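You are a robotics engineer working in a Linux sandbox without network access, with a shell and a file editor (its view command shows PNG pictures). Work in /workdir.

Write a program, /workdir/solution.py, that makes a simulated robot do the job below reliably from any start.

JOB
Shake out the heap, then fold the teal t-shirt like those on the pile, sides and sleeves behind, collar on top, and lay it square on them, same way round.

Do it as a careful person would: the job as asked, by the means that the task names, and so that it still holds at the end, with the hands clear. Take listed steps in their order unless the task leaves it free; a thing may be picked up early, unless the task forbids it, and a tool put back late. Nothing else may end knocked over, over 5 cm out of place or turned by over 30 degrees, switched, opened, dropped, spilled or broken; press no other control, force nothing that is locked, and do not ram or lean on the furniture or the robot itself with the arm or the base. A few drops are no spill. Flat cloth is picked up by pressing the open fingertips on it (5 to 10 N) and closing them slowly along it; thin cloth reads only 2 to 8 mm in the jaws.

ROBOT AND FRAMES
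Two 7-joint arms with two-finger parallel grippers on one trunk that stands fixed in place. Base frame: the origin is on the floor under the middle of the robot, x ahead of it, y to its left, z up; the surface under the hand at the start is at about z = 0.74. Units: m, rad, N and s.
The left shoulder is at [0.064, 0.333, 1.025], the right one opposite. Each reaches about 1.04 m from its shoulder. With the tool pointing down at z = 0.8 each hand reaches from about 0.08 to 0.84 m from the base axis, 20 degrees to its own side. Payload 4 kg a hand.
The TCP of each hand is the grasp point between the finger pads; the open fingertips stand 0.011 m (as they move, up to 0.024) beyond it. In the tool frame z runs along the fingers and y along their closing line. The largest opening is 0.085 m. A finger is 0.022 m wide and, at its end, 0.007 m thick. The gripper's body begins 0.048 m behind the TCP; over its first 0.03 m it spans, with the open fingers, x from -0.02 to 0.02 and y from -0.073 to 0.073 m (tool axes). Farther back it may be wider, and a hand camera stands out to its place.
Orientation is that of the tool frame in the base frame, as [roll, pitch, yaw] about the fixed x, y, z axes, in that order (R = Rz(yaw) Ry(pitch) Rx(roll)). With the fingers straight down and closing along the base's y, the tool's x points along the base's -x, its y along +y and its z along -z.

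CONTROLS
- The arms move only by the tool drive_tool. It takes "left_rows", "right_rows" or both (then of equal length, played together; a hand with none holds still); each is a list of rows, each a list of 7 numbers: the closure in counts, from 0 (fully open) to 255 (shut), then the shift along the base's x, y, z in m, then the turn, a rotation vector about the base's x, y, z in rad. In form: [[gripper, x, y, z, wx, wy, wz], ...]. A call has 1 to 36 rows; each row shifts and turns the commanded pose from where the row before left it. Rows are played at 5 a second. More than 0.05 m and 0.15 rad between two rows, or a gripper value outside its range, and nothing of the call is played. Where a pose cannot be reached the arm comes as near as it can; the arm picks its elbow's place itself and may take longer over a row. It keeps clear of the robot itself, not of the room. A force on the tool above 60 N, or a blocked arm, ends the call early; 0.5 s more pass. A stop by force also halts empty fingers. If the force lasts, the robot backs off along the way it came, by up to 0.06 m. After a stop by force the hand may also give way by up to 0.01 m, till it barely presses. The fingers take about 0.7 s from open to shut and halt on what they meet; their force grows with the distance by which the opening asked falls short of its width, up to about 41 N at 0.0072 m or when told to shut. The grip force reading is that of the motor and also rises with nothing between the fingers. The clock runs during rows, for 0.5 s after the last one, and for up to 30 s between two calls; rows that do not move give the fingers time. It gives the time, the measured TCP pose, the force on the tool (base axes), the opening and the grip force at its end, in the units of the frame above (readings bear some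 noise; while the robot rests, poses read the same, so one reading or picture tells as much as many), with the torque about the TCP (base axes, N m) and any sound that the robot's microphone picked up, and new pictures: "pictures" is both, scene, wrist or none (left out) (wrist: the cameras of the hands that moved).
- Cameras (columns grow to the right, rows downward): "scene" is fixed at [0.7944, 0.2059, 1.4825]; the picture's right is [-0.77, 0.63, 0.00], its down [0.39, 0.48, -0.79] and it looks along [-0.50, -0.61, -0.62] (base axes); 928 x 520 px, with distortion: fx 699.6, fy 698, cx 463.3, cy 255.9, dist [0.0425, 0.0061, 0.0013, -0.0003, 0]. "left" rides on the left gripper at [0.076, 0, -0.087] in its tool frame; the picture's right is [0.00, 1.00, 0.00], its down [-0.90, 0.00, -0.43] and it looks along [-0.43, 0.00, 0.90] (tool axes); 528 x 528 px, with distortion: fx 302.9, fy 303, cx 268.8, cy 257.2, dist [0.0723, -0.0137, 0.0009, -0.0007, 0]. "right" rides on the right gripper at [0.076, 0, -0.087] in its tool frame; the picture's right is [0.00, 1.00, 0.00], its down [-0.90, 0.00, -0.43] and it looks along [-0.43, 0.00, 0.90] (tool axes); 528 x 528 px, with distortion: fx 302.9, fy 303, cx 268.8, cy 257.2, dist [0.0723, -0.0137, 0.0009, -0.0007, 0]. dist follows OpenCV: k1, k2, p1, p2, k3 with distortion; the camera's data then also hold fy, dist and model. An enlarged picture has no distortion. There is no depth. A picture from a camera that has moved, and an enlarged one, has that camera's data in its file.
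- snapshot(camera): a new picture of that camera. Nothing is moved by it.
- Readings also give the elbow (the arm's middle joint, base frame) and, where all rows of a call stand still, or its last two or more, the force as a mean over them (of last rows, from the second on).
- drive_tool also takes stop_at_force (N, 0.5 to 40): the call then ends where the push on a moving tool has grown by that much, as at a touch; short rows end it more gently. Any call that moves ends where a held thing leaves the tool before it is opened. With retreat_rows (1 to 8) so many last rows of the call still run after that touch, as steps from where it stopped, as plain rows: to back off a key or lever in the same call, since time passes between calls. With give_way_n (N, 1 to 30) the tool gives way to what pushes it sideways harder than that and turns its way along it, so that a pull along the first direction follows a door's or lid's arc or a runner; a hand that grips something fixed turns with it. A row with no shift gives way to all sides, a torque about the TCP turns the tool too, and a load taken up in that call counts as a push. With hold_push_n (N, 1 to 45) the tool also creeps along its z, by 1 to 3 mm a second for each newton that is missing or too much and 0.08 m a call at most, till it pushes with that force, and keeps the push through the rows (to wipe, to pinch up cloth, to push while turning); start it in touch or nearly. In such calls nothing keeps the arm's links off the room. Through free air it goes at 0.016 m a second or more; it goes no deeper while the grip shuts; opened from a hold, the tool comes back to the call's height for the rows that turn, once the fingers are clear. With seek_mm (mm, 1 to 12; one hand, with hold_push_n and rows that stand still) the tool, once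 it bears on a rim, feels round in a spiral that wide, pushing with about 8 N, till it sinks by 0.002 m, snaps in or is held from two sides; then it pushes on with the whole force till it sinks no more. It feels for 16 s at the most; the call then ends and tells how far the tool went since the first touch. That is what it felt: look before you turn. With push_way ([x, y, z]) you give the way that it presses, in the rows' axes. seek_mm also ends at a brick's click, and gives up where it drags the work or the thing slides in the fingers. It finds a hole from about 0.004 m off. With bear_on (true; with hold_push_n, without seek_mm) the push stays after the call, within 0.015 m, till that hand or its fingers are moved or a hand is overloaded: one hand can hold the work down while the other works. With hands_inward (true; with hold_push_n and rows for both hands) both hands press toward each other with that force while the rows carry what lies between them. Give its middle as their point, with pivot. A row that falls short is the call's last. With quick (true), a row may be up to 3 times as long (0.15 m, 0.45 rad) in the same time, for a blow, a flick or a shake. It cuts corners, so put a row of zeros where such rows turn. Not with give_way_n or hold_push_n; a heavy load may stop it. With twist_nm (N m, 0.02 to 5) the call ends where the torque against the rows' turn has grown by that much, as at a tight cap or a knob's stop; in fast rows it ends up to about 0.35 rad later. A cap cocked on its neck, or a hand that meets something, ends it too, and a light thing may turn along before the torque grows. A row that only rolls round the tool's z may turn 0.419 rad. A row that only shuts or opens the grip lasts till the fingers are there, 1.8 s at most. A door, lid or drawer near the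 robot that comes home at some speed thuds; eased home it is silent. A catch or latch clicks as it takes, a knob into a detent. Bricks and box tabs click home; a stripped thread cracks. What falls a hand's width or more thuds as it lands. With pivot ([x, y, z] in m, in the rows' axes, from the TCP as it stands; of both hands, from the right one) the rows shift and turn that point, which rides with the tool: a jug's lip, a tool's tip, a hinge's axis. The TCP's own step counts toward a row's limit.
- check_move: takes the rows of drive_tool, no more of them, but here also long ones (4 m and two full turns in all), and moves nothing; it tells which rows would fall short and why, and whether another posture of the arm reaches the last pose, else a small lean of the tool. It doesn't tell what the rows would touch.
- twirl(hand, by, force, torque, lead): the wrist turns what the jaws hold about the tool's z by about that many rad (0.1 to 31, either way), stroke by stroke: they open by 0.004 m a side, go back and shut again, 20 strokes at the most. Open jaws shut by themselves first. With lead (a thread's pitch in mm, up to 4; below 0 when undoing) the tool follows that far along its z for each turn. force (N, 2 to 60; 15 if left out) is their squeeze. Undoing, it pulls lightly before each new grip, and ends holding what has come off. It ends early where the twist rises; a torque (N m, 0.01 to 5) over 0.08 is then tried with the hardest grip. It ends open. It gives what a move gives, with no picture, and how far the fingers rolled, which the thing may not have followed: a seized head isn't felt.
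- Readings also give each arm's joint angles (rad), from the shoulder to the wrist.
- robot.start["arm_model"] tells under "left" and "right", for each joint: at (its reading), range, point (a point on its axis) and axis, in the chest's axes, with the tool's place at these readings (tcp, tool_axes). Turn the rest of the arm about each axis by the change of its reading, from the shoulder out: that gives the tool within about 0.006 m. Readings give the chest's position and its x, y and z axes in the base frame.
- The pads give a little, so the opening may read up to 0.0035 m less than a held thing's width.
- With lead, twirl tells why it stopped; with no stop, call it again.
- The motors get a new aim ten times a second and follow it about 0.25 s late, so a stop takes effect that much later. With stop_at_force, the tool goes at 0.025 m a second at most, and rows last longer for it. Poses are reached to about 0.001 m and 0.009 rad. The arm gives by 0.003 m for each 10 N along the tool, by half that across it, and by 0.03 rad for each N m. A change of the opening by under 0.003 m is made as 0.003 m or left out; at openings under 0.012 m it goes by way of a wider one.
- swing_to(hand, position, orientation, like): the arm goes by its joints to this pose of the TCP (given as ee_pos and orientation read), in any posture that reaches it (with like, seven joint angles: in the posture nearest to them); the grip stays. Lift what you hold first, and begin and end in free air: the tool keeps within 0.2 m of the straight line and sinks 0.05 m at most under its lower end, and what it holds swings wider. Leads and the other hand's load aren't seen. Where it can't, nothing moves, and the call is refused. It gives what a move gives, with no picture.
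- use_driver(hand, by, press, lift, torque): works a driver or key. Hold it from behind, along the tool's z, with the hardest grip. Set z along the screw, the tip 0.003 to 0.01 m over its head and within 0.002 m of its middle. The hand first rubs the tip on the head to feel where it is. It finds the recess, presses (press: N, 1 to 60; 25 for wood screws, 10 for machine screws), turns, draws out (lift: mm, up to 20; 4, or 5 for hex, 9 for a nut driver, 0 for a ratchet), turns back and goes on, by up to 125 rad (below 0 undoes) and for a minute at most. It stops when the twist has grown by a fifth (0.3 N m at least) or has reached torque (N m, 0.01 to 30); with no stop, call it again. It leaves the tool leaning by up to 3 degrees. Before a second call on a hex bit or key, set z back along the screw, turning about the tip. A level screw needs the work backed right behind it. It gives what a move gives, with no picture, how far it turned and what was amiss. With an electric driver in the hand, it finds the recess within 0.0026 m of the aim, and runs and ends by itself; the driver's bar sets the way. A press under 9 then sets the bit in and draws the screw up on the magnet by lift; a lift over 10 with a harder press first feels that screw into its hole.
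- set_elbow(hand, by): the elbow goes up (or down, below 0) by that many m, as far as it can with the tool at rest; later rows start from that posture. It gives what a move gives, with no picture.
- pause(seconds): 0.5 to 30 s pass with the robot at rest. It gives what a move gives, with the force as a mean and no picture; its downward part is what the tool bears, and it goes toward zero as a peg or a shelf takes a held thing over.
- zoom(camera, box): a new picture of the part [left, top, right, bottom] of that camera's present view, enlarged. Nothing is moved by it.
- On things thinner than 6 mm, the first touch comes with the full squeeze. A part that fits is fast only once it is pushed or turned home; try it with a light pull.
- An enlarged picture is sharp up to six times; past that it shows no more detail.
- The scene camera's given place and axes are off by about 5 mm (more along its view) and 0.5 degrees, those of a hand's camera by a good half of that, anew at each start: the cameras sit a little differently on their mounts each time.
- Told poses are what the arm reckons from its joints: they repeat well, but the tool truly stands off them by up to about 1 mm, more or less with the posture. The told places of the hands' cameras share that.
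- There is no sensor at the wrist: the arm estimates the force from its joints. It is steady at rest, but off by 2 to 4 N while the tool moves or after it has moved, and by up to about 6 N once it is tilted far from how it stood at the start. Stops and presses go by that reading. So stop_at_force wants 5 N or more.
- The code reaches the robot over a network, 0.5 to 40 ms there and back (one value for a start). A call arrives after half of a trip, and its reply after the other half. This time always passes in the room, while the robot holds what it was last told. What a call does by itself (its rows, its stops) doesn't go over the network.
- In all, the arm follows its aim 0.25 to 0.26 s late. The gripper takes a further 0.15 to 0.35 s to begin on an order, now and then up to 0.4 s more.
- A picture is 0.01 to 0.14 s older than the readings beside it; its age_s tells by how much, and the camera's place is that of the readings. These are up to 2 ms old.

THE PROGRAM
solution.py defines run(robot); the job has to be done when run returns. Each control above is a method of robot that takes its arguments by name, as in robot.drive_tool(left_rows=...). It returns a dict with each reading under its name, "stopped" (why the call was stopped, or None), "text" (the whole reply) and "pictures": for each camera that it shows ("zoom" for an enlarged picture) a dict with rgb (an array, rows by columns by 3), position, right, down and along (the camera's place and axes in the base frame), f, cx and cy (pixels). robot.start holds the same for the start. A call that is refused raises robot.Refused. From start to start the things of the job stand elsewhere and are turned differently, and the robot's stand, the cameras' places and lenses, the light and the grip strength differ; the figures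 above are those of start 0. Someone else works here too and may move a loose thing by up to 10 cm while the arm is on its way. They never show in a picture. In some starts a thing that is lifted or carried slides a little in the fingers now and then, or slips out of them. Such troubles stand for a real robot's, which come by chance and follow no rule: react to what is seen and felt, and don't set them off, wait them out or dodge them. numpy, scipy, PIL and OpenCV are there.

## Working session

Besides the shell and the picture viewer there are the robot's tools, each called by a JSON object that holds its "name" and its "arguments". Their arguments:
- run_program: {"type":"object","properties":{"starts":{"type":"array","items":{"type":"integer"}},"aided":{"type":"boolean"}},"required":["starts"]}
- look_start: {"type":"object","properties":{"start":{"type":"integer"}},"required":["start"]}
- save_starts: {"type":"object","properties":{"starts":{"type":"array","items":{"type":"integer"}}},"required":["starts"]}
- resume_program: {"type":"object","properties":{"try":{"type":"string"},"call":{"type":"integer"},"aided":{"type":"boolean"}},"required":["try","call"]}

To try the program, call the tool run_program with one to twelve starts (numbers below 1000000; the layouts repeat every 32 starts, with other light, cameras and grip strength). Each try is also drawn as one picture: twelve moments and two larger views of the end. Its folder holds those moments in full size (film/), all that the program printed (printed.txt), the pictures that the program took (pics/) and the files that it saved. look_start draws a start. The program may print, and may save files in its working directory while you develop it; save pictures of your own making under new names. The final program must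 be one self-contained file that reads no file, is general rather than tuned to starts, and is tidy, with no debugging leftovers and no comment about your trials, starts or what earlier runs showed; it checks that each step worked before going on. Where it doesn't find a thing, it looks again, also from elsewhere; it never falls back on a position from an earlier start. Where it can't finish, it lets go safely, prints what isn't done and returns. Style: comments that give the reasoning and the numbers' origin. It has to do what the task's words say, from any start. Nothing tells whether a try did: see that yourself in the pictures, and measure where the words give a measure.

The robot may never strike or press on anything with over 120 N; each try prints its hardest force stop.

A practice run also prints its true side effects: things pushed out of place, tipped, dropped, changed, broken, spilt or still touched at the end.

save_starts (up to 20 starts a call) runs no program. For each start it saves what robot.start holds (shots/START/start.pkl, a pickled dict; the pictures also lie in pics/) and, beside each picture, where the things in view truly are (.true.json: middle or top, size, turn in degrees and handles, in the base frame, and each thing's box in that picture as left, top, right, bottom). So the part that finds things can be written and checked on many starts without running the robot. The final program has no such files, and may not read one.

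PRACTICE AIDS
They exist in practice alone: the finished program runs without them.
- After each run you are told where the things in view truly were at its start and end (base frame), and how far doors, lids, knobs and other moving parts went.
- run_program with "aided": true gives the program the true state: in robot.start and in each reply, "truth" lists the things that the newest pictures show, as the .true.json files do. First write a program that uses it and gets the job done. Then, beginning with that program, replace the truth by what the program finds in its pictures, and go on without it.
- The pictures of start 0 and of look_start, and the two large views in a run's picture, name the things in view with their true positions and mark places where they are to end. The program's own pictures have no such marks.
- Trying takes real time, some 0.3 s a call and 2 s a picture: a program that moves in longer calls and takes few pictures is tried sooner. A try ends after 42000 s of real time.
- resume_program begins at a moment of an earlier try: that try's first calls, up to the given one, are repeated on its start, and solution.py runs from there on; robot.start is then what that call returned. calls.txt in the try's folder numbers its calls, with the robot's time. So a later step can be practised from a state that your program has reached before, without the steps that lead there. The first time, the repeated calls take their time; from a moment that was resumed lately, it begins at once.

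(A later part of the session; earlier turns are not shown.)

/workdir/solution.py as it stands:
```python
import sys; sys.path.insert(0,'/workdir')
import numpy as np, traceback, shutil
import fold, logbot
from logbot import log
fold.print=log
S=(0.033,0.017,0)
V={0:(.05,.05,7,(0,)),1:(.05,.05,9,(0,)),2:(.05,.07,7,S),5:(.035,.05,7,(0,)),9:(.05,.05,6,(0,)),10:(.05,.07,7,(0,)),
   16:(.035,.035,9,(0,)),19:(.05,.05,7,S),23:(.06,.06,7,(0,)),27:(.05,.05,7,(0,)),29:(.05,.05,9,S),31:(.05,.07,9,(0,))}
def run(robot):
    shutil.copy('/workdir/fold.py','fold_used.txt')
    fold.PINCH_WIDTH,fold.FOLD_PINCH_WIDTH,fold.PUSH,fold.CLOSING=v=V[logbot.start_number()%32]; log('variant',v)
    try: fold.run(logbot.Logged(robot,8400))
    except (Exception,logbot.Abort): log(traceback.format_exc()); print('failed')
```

```bash
cd /workdir; sed -n 420,840p fold.py
```

```text
        if any(self.opening[hand] for hand in targets):
            raise Setback('the fingers found nothing to press on')
        self.holding |= set(targets)
        self.check_hold()

    def release(self, hands):
        """Open only a little, so that the fingers don't push the cloth about, and rise."""
        self.grip(hands, 0.035)
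        self.move({hand: [self.at[hand] + [0, 0, 0.1, 0, 0]] for hand in hands})

    def shake(self, hands):
        stroke = np.array([0, 0, 0.1, 0, 0])
        self.move({hand: [self.at[hand] - stroke, self.at[hand]] * 2 + [self.at[hand]] * 2 for hand in hands}, 0.55)

    def photo(self, hand, picture=None):
        other = HANDS[hand == 'left']
        tcp, turn = self.tcp(other)
        joints = [self.shoulder[other], np.array(self.state[other + '_elbow']),
                  tcp - turn.apply([0, 0, WRIST_TO_TCP]), tcp - turn.apply([0, 0, 0.02])]
        balls = [(point, 0.06) for a, b in zip(joints, joints[1:]) for point in np.linspace(a, b, 10)]
        balls += [(tcp + turn.apply(place), 0.05) for place in ([0.08, 0, -0.11], [0, 0.04, -0.06], [0, -0.04, -0.06])]
        return Photo(picture or self.call('snapshot', camera=hand)['pictures'][hand], balls)

    def unpark(self, points):
        """From the start posture to the working one: elbow up, wrist straight, camera on the far side."""
        rows = {}
        for hand, y in zip(HANDS, (0.12, -0.28)):
            # Half a turn swings the camera past the hand's right, so first get clear of the wall.
            shift = (np.array([0.45, y, 1.1]) - self.tcp(hand)[0]) / 6
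            rows[hand] = [self.row(hand, shift)] * 6 + [self.row(hand, turn=(0, 0, np.pi / 8))] * 8
        self.drive(rows, quick=True)
        for hand, point in points.items():
            position, turn = self.pose(hand, point)
            self.call('swing_to', hand=hand, position=position.tolist(), orientation=turn.as_euler('xyz').tolist(),
                      like=[0, 0.3, 0, 1.2, 0, 1.2, 0])
            self.at[hand] = np.append(self.tip(hand), point[3:])


# ----------------------------------------------------------------------- the job

class Job:
    def __init__(self, robot):
        self.arms = Arms(robot)
        self.photos = []
        self.pile = None        # pose of the print on the pile's top shirt
        self.wall = None        # y of the wall
        self.right = None       # y where the working strip ends on the wall's side
        self.near = None        # x where it ends on the robot's side

    # -- looking

    def lookouts(self):
        """Both cameras 0.65 m above the table, one over the pile and one over the strip beside it."""
        left, right = (0.2, -0.25) if self.right is None else (self.pile[1], self.right + 0.3)
        return {'left': spot((0.5, left), 1.25, 0, 15), 'right': spot((0.53, right), 1.25, 0, 15)}

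    def look(self):
        arms = self.arms
        arms.opening.update(dict.fromkeys(HANDS, WIDE))
        paths = {}
        for hand, lookout in self.lookouts().items():
            # Outward first: rising close to the shoulder would throw the elbow round.
            paths[hand] = [spot(lookout, min(arms.at[hand][2] + 0.15, lookout[2]), 0, 5), lookout]
        arms.move(paths, 0.45)
        self.take_photos()

    def take_photos(self):
        self.photos = [self.arms.photo(hand) for hand in HANDS]
        pile = find_pile(self.photos)
        self.pile = self.pile if pile is None else pile

    def survey(self):
        """Find the pile and the wall, which bound the strip of table that is free to work on."""
        arms = self.arms
        arms.unpark(self.lookouts())
        self.take_photos()
        for xy in ((0.42, 0.05), (0.42, 0.35), (0.62, 0.2)):
            if self.pile is None:
                arms.move({'left': [spot(xy, 1.2, 0, 15)]}, 0.4)
                self.take_photos()
        if self.pile is None:
            raise LookupError('the pile of folded shirts was not found')
        wall = find_wall(self.photos[1], self.pile)
        # If it isn't seen, allow no more room than the shirt needs.
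        self.wall = self.pile[1] - 0.66 if wall is None else wall
        # Farther from the pile than 0.70 the left arm could not help.
        self.right = max(self.wall, self.pile[1] - 0.70)
        # The pile's fold lies at the table's edge, and the hands come no nearer than 0.30.
        self.near = max(0.30, self.pile[0] - 0.07)

    def pile_area(self, margin):
        """The pile with its board and the shirt below, which stand out by up to 0.015."""
        return area_of(placed(self.pile, mirrored([(-0.12, 0.153), (0.27, 0.153)])), margin)

    def support(self, xy):
        on_pile = sample(self.pile_area(0.02), [xy])[0] > 0.5
        return PILE_TOP if on_pile else TABLE

    def shirt_view(self, photos, height=TABLE + 0.004):
        """The map without the pile, which has the shirt's colour, and with the shirt as its only cloth."""
        view = TopView(photos, height).hide(self.pile_area(0.015))
        # Seen at a slant, the pile's top also hides or mimics cloth beside it.
        corners = np.c_[placed(self.pile, mirrored([(-0.12, 0.15), (0.26, 0.15)])), np.full(4, PILE_TOP)]
        for photo in photos:
            stretch = (photo.eye[2] - height) / (photo.eye[2] - PILE_TOP)
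            view.hide(area_of((photo.eye + (corners - photo.eye) * stretch)[:, :2], 0.005))
        parts = blobs(view.cloth, 0.004)
        if not parts:
            raise Setback('the shirt is not in view')
        view.hide(view.cloth & ~parts[0])
        return view

    def extreme(self, hand, direction, inset):
        """Look for the cloth that reaches farthest in a direction; give a point that far inside it."""
        view = self.shirt_view([self.arms.photo(hand)], TABLE + 0.008)
        points = GRID[cv2.morphologyEx(view.cloth.astype(np.uint8), cv2.MORPH_OPEN, disc(0.005)) > 0]
        tip = points[np.argmax(points @ direction)]
        # Half-way round a small arc about the tip lies the middle of the cloth behind it.
        arc = points[abs(np.linalg.norm(points - tip, axis=1) - inset) < CELL]
        inward = arc.mean(0) - tip if len(arc) else -direction
        return tip + inset * inward / np.linalg.norm(inward)

    def take_extreme(self, hand, direction, watch):
        """Pinch the tip of cloth that reaches farthest in a direction.  After a miss, look again."""
        arms = self.arms
        for tries_left in (2, 1, 0):
            arms.opening[hand] = WIDE
            if np.linalg.norm(arms.at[hand] - watch) > 0.01:
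                arms.move({hand: [watch]}, 0.4)
            xy = self.extreme(hand, direction, TIP_INSET + 0.008 * (2 - tries_left))
            xy[1] = max(xy[1], self.wall + 0.085)
            try:
                return arms.pinch({hand: arms.facing(hand, xy, TABLE)}, PINCH_WIDTH, 0.025)
            except Setback:
                if not tries_left:
                    raise

    # -- shaking out

    def grasp_heap(self, hand):
        """Take the shirt where it is thickest."""
        arms = self.arms

        def thickest(photos):
            view = self.shirt_view(photos, TABLE + 0.06)
            depth = cv2.distanceTransform(view.cloth.astype(np.uint8), cv2.DIST_L2, 5)
            # The open hand is 0.073 wide on either side.
            depth[GRID[..., 1] < self.wall + 0.11] *= 1e-3
            xy = GRID[depth > 0.9 * depth.max()].mean(0)
            return np.maximum(xy, [0.3, self.wall + 0.11]), view.cloth.sum() * CELL ** 2

        xy, size = thickest(self.photos)
        # Look again from close by, since the heap may have been moved meanwhile.
        arms.move({**self.waiting(), hand: [arms.facing(hand, xy, 1.02, 20)]}, 0.4)
        if size < 0.08:
            xy, _ = thickest([arms.photo(hand)])
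            # So small a heap stands about 0.14 high: shut the fingers in its top layers.
            arms.move({hand: [arms.facing(hand, xy, TABLE + height) for height in (0.18, 0.08)]}, 0.3)
            try:
                return arms.grip([hand], 0)
            except Setback:
                pass
        arms.pinch({hand: arms.facing(hand, xy, self.support(xy))}, PINCH_WIDTH, 0.04)

    def waiting(self):
        """Where each hand is out of the other's way."""
        return {'left': [spot((0.5, self.pile[1] + 0.08), 1.15, -30, 15)],
                'right': [spot((0.68, self.right + 0.11), 1.15, 0, 15)]}

    def hang(self, hand, xy):
        """Lift the shirt clear of the table by one hand and shake it."""
        arms = self.arms
        arms.move({**self.waiting(), hand: [arms.facing(hand, (arms.at[hand][:2] + xy) / 2, 1.15, 20)]}, most_rows=10)
        arms.move({hand: [arms.facing(hand, xy, TABLE + DIAGONAL + 0.07)]}, 0.35, most_rows=12)
        arms.shake([hand])

    def take_hem(self):
        """Trail the shirt onto the table from the right hand; the left takes the tip that hung lowest."""
        arms, y = self.arms, self.right
        start, end = np.array([0.73, y + 0.44]), np.array([0.37, y + 0.14])
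        self.hang('right', start)
        # Going sideways as fast as down lays the cloth out straight, wherever it first touches.
        arms.move({'right': [arms.facing('right', start, TABLE + DIAGONAL), spot(end, TABLE + 0.28, 0),
                             spot(end, TABLE + 0.12, 0)]})
        arms.grip(['right'], WIDE)
        watch = arms.facing('left', (0.57, y + 0.44), 1.05, 25)
        arms.move({'right': [spot(end + [0.1, 0], 1.0, 0)] + self.waiting()['right'],
                   'left': [arms.at['left'], watch]}, 0.45)
        self.take_extreme('left', (start - end) / np.linalg.norm(start - end), watch)

    def take_sleeve(self):
        """The same from the left hand to the right.  Tells whether the shirt hung by its whole diagonal;
        only then is the left hand on a corner, and keeps its hold."""
        arms, y = self.arms, self.right
        start, way = np.array([0.48, y + 0.35]), heading(38)
        self.hang('left', start + [0.08, 0.12])

        def along(distance, height):
            return arms.facing('left', start + distance * way, TABLE + height)

        # Friction holds the trailing cloth in a catenary, so the hand goes sideways faster than down at first.
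        watch = spot(start + [0.04, -0.1], 1.05, 0, 15)
        arms.opening['right'] = WIDE
        arms.move({'left': [along(0, DIAGONAL), along(0.22, DIAGONAL - 0.11), along(0.45, DIAGONAL - 0.29)],
                   'right': [arms.at['right'], arms.at['right'], watch]})
        try:
            whole = (self.extreme('right', -way, TIP_INSET) - start) @ way < 0.2
        except Setback:
            whole = False
        if not whole:
            arms.move({'left': [along(0.56, 0.28), along(0.56, 0.12)]})
            arms.grip(['left'], WIDE)
            arms.move({'left': [along(0.5, 0.3)] + self.waiting()['left']}, 0.45)
            watch = watch + [0.15, 0.15, 0, 0, 0]
        self.take_extreme('right', -way, watch)
        return whole

    def carry(self, line, speed=0.25):
        """Move the held line; each entry gives the right hand's xy, the bearing of the left hand from
        it, and the height.  Both hands turn with the line, and their distance stays."""
        arms = self.arms
        span = arms.at['left'][:3] - arms.at['right'][:3]
        paths = {hand: [] for hand in HANDS}
        for xy, angle, z in line:
            for hand, distance in zip(HANDS, (np.linalg.norm(span), 0)):
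                at = xy + distance * heading(angle)
                yaw = arms.at[hand][3] + wrapped(angle - bearing(span))
                paths[hand].append(spot(at, max(z, self.support(at) + 0.02), yaw))
        arms.move(paths, speed)

    def spread(self, depth):
        """Lift the shirt by both hands, pull it taut, shake it and draw it flat onto the table.

        It hangs by depth.  Drawn towards the robot by as much, it comes to lie behind the hands.
        """
        arms, y = self.arms, self.right + 0.115
        span = np.linalg.norm(arms.at['left'][:3] - arms.at['right'][:3])
        far = min(self.near + depth + 0.02, 0.88)
        paths = {}
        for hand, offset in zip(HANDS, (span, 0)):
            top = spot((min(far, 0.78), y + offset), TABLE + depth + 0.13, -10)
            paths[hand] = [arms.at[hand] * 0.7 + top * 0.3 + [0, 0, 0.05, 0, 0], top]
        # The first waypoints lie no farther apart than the hands do now, so nothing is strained.
        arms.move(paths, 0.35)
        arms.feel({'left': (0, 0.06, 0), 'right': (0, -0.015, 0)}, 8)
        arms.move({'left': [arms.at['left'] - [0, 0.006, 0, 0, 0]]})
        arms.shake(HANDS)
        self.carry([((far, y), 90, TABLE + depth + 0.01),
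                    (((far + self.near) / 2 - 0.02, y), 90, TABLE + depth / 2),
                    ((self.near, y), 90, TABLE + 0.04)])
        return np.linalg.norm(arms.at['left'][:2] - arms.at['right'][:2])

    def take_shoulder(self):
        """The right hand leaves the sleeve for the shoulder on the side of the held hem corner."""
        arms = self.arms
        # That shoulder lies 0.40 along the diagonal and 0.41 off it.
        expected = arms.at['left'][:2] + [0.40, -0.39]
        arms.release(['right'])
        arms.opening['right'] = WIDE
        watch = spot(expected - [0.08, 0.05], 1.1, 0, 20)
        arms.move({'right': [spot((0.5, self.right + 0.2), 1.0, 0), watch]}, 0.4)
        # Its corner points 17 degrees towards the sleeve that was held.
        self.take_extreme('right', heading(-17), watch)

    def lay_flat(self):
        self.spread(SEAM + SHIRT[:, 1].max())
        self.arms.release(HANDS)

    def shake_out(self):
        """From a hold of one hand to the shirt lying spread, with its collar to the right."""
        for _ in range(3):
            if 'left' not in self.arms.holding:
                self.take_hem()
            if self.take_sleeve():
                break
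        else:
            raise Setback('no corner of the shirt was caught')
        self.spread(0.43)
        self.take_shoulder()
        self.lay_flat()

    def turn_over(self, pose):
        """Take the spread shirt by its far side and lay it out again, which puts the other face up."""
        arms = self.arms
        side = np.sign(own(pose, pose[:2] + [1, 0])[1])
        hem, shoulder = placed(pose, [(HEM + 0.035, side * (SEAM - 0.025)), (SHOULDER[0] - 0.025, side * 0.21)])
        shoulder[1] = max(shoulder[1], self.wall + 0.085)
        # Both fingers need the table under them, not the pile's edge.
        while sample(self.pile_area(0.04), [hem])[0] > 0:
            hem = hem + 0.01 * heading(pose[2])
        arms.pinch({'left': arms.facing('left', hem, TABLE), 'right': arms.facing('right', shoulder, TABLE)},
                   PINCH_WIDTH)
        self.lay_flat()

    # -- folding

    def fold_across(self, view, pose):
        """Lift the shirt by both side seams on the cross fold and draw it down with the collar half on top."""
        arms = self.arms
        middle = placed(pose, (CROSS_FOLD, 0))
        targets = {}
        for hand, side in zip(HANDS, (1, -1)):
            line = middle + side * np.outer(np.arange(0.12, 0.27, CELL), heading(pose[2] + 90))
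            cloth = np.flatnonzero(sample(view.cloth, line) > 0.5)
            if not len(cloth):
                raise Setback('a side seam is not where the outline has it')
            xy = line[cloth[-1]] - side * 0.025 * heading(pose[2] + 90)
            # The fingers close across the fold, unless the hand has to tilt: then they must close level.
            near = np.linalg.norm(xy - arms.shoulder[hand][:2]) < 0.68
            targets[hand] = spot(xy, TABLE, pose[2] + 90) if near else arms.facing(hand, xy, TABLE)
        arms.pinch(targets, PINCH_WIDTH)
        # The collar ends 30 degrees to the right, which brings the right side fold within both hands' reach.
        angle, length = -30, COLLAR - CROSS_FOLD
        span = arms.at['left'][:2] - arms.at['right'][:2]
        end = np.array([self.near + 0.12, self.right + 0.46]) - np.linalg.norm(span) / 2 * heading(angle + 90)
        start = end + length * heading(angle)
        pivot = start + np.linalg.norm(span) * heading(angle + 90)
        turning = [(pivot - np.linalg.norm(span) * heading(a), a, TABLE + length + 0.06) for a in (20, 40, angle + 90)]
        self.carry([(arms.at['right'][:2] + [0.03, 0], bearing(span), TABLE + 0.2)] + turning)
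        arms.call('pause', seconds=0.5)
        self.carry([(start, angle + 90, TABLE + length + 0.01),
                    (start - 0.10 * heading(angle), angle + 90, TABLE + length - 0.11),
                    (end + 0.02 * heading(angle), angle + 90, TABLE + 0.05),
                    (end, angle + 90, TABLE + 0.02)])
        arms.release(HANDS)

    def fold_onto_pile(self, view, pose):
        """Lift the halved shirt by its right side fold and lower it onto the pile in a zigzag."""
        arms = self.arms
        # The second hand still has the hem under it, which would hang askew otherwise.
        holds = {'left': CROSS_FOLD + 0.02, 'right': CROSS_FOLD + 0.22}
        arms.pinch({hand: spot(placed(pose, (x, -SIDE_FOLD)), TABLE, pose[2]) for hand, x in holds.items()},
                   FOLD_PINCH_WIDTH)

        def follow(frames):
            arms.move({hand: [spot(placed(frame, (x, y)), z, frame[2]) for frame, y, z in frames]
                       for hand, x in holds.items()})

        # Peel it off the table in an arc, until it hangs free by the fold's width and the far sleeve.
        hang = SIDE_FOLD + SHIRT[:, 1].max()
        top = PILE_TOP + 0.012
        pile = self.pile + np.append(heading(self.pile[2]) * (-0.109 - CROSS_FOLD), 0)
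        between = (pose + pile) / 2 + [0.05, 0, 0]
        follow([(pose, -SIDE_FOLD + 0.02, TABLE + 0.15), (pose + [0.05, 0, 0], -0.02, TABLE + 0.33),
                (between, -0.07, top + hang + 0.03), (pile, -0.07, top + hang + 0.03)])
        arms.call('pause', seconds=1.0)
        # The far side lands first and is drawn to the left fold; then the front comes back over it.
        follow([(pile, -0.07, top + hang), (pile, 0.04, top + 0.37), (pile, SIDE_FOLD, top + 2 * SIDE_FOLD)])
        follow([(pile, 0.05, top + 0.21), (pile, -SIDE_FOLD + 0.03, top + 0.05), (pile, -SIDE_FOLD, top + 0.015)])
        arms.release(HANDS)

    # -- the whole

    def step(self):
        """Look at the shirt and do what its state calls for.  Tells whether it now lies on the pile."""
        view = self.shirt_view(self.photos)
        prints = view.prints()
        if prints:
            pose, agreement = view.fit(HALVED, [(*prints[0], angle) for angle in range(-180, 180, 4)])
            hem_shows = view.covered(placed(pose, mirrored([(CROSS_FOLD - 0.1, 0.2), (CROSS_FOLD - 0.03, 0.2)])))
            if agreement > 0.5 and hem_shows < 0.2 and abs(pose[2] + 30) < 25:
                self.fold_onto_pile(view, pose)
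                return True
        pose, agreement = view.fit(SHIRT, view.search(SHIRT))
        body = view.covered(placed(pose, mirrored([(HEM, SEAM), SHOULDER])))
        pose[2] = wrapped(pose[2])
        in_place = abs(pose[2] + 90) < 30
        print(f'shirt at {pose.round(3)}, outline {agreement:.2f}, body {body:.2f}, print {np.round(prints, 3)}')
        if in_place and body > 0.85 and prints:
            pose[:2] = prints[0]
            self.fold_across(view, pose)
        elif in_place and body > 0.8:
            self.turn_over(pose)
        else:
            self.grasp_heap('right')
            self.shake_out()
        return False

    def let_go(self):
        """Lower what is still held to the table and leave it there."""
        arms = self.arms
        for hand in sorted(arms.holding):
            try:
                if len(arms.holding) == 1:
                    arms.move({hand: [arms.facing(hand, (0.55, self.right + 0.36), TABLE + 0.2)]})
            except Setback:
                pass
            arms.holding.discard(hand)
            arms.grip([hand], WIDE)

    def run(self):
        self.survey()
        for _ in range(MOST_STEPS):
            try:
                finished = self.step()
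                self.look()
                if finished:
                    return
            except Setback as setback:
                print('setback:', setback)
                self.let_go()
                self.look()
        print('not done: the shirt could not be folded onto the pile')


MOST_STEPS = 6


def run(robot):
    try:
        Job(robot).run()
    except (LookupError, Setback) as reason:
        print('not done:', reason)
```

```bash
cd /workdir; cat logbot.py; ls sim tools runs
```

```text
"""development only: a robot proxy that logs every call and adds scene pictures"""
import numpy as np, time, pickle, os, builtins, traceback, sys
class Abort(BaseException): pass
def log(*a):
    with open('log.txt','a') as f: builtins.print(*a,file=f)
class Logged:
    def __init__(s,robot,wall_limit=9000,scene=True):
        s.r=robot; s.start=robot.start; s.Refused=robot.Refused; s.n=0; s.t0=time.time(); s.L=[]; s.limit=wall_limit; s.scene=scene; s.T=None
    def __getattr__(s,name):
        def call(**k):
            if time.time()-s.t0>s.limit: raise Abort('wall time')
            where='<'.join(f.name for f in traceback.extract_stack()[::-1] if f.filename.endswith(('fold.py','solution.py')) and f.name not in('call','drive','run','<listcomp>','<dictcomp>'))
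            if name=='drive_tool' and s.scene: k.setdefault('pictures','scene')
            s.n+=1; t=time.time()
            try: r=getattr(s.r,name)(**k)
            except s.Refused as e: log(f'#{s.n} {name} {where} REFUSED {e}'); s.L.append((name,k,None,where)); raise
            s.L.append((name,k,{a:b for a,b in r.items() if a!='pictures'},where)); pickle.dump(s.L,open('log.pkl','wb'))
            n=len(k.get('left_rows',k.get('right_rows',[])))
            log(f"#{s.n} {name}[{n}] {where} t={r.get('time')} wall={time.time()-s.t0:.0f}(+{time.time()-t:.0f}) stop={r.get('stopped')}")
            if name not in('snapshot','zoom'):
                for h in('left','right'):
                    if name=='drive_tool' and h+'_rows' not in k and r[h+'_width']>0.02: continue
                    log('   ',h[0],r[h+'_ee_pos'],'w',r[h+'_width'],'F',r[h+'_contact_force'],'q',np.round(r[h+'_joint angles'],2).tolist(),'e',np.round(r[h+'_elbow'],2).tolist())
                for l in r['text'].split('\n'):
                    if (':' not in l or l.split(':')[0] not in r) and 'allow a turn' not in l and l.strip() and 'picture' not in l: log('    >',l[:240])
            for t in r.get('truth',[]):
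                if t['name']=='teal t-shirt': s.T=t; log('    T',t.get('own_corners'),t.get('neck'),t.get('lies_open'),t.get('top_z'))
            return r
        return call
def start_number(): return int(os.getcwd().split('start')[-1].split('_')[0])
runs:
002_start1
004_start0
005_start0
006_start27
006_start28
006_start29
006_start30
007_start11
007_start19
007_start20
007_start24
007_start27
007_start28
007_start29
007_start3
007_start30
007_start31
007_start4
007_start7
008_start11
008_start19
008_start20
008_start24
008_start27
008_start28
008_start29
008_start3
008_start30
008_start31
008_start7
009_start0
009_start1
009_start10
009_start12
009_start16
009_start19
009_start2
009_start23
009_start29
009_start31
009_start5
009_start9
010_start0
010_start1
010_start10
010_start19
010_start5
010_start9
011_start0
011_start1
011_start10
011_start16
011_start19
011_start2
011_start23
011_start27
011_start29
011_start31
011_start5
011_start9

sim:
cloth.py
fake.py
heap.py
heap1_0.npy
heap1_1.npy
heap1_2.npy
heap1_3.npy
heap1_4.npy
heap1_5.npy
heap2_0.npy
heap2_1.npy
jit.py
render.py
t0.py
t1.py
t10.py
t11.py
t2.py
t3.py
t4.py
t5.py
t6.py
t7.py
t8.py
t9.py
tryit.py
world.py

tools:
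film.py
geo.py
kin.py
lg.py
replay.py
sheet.py
sheet0.py
short.sh
tops.py
vt.py
```

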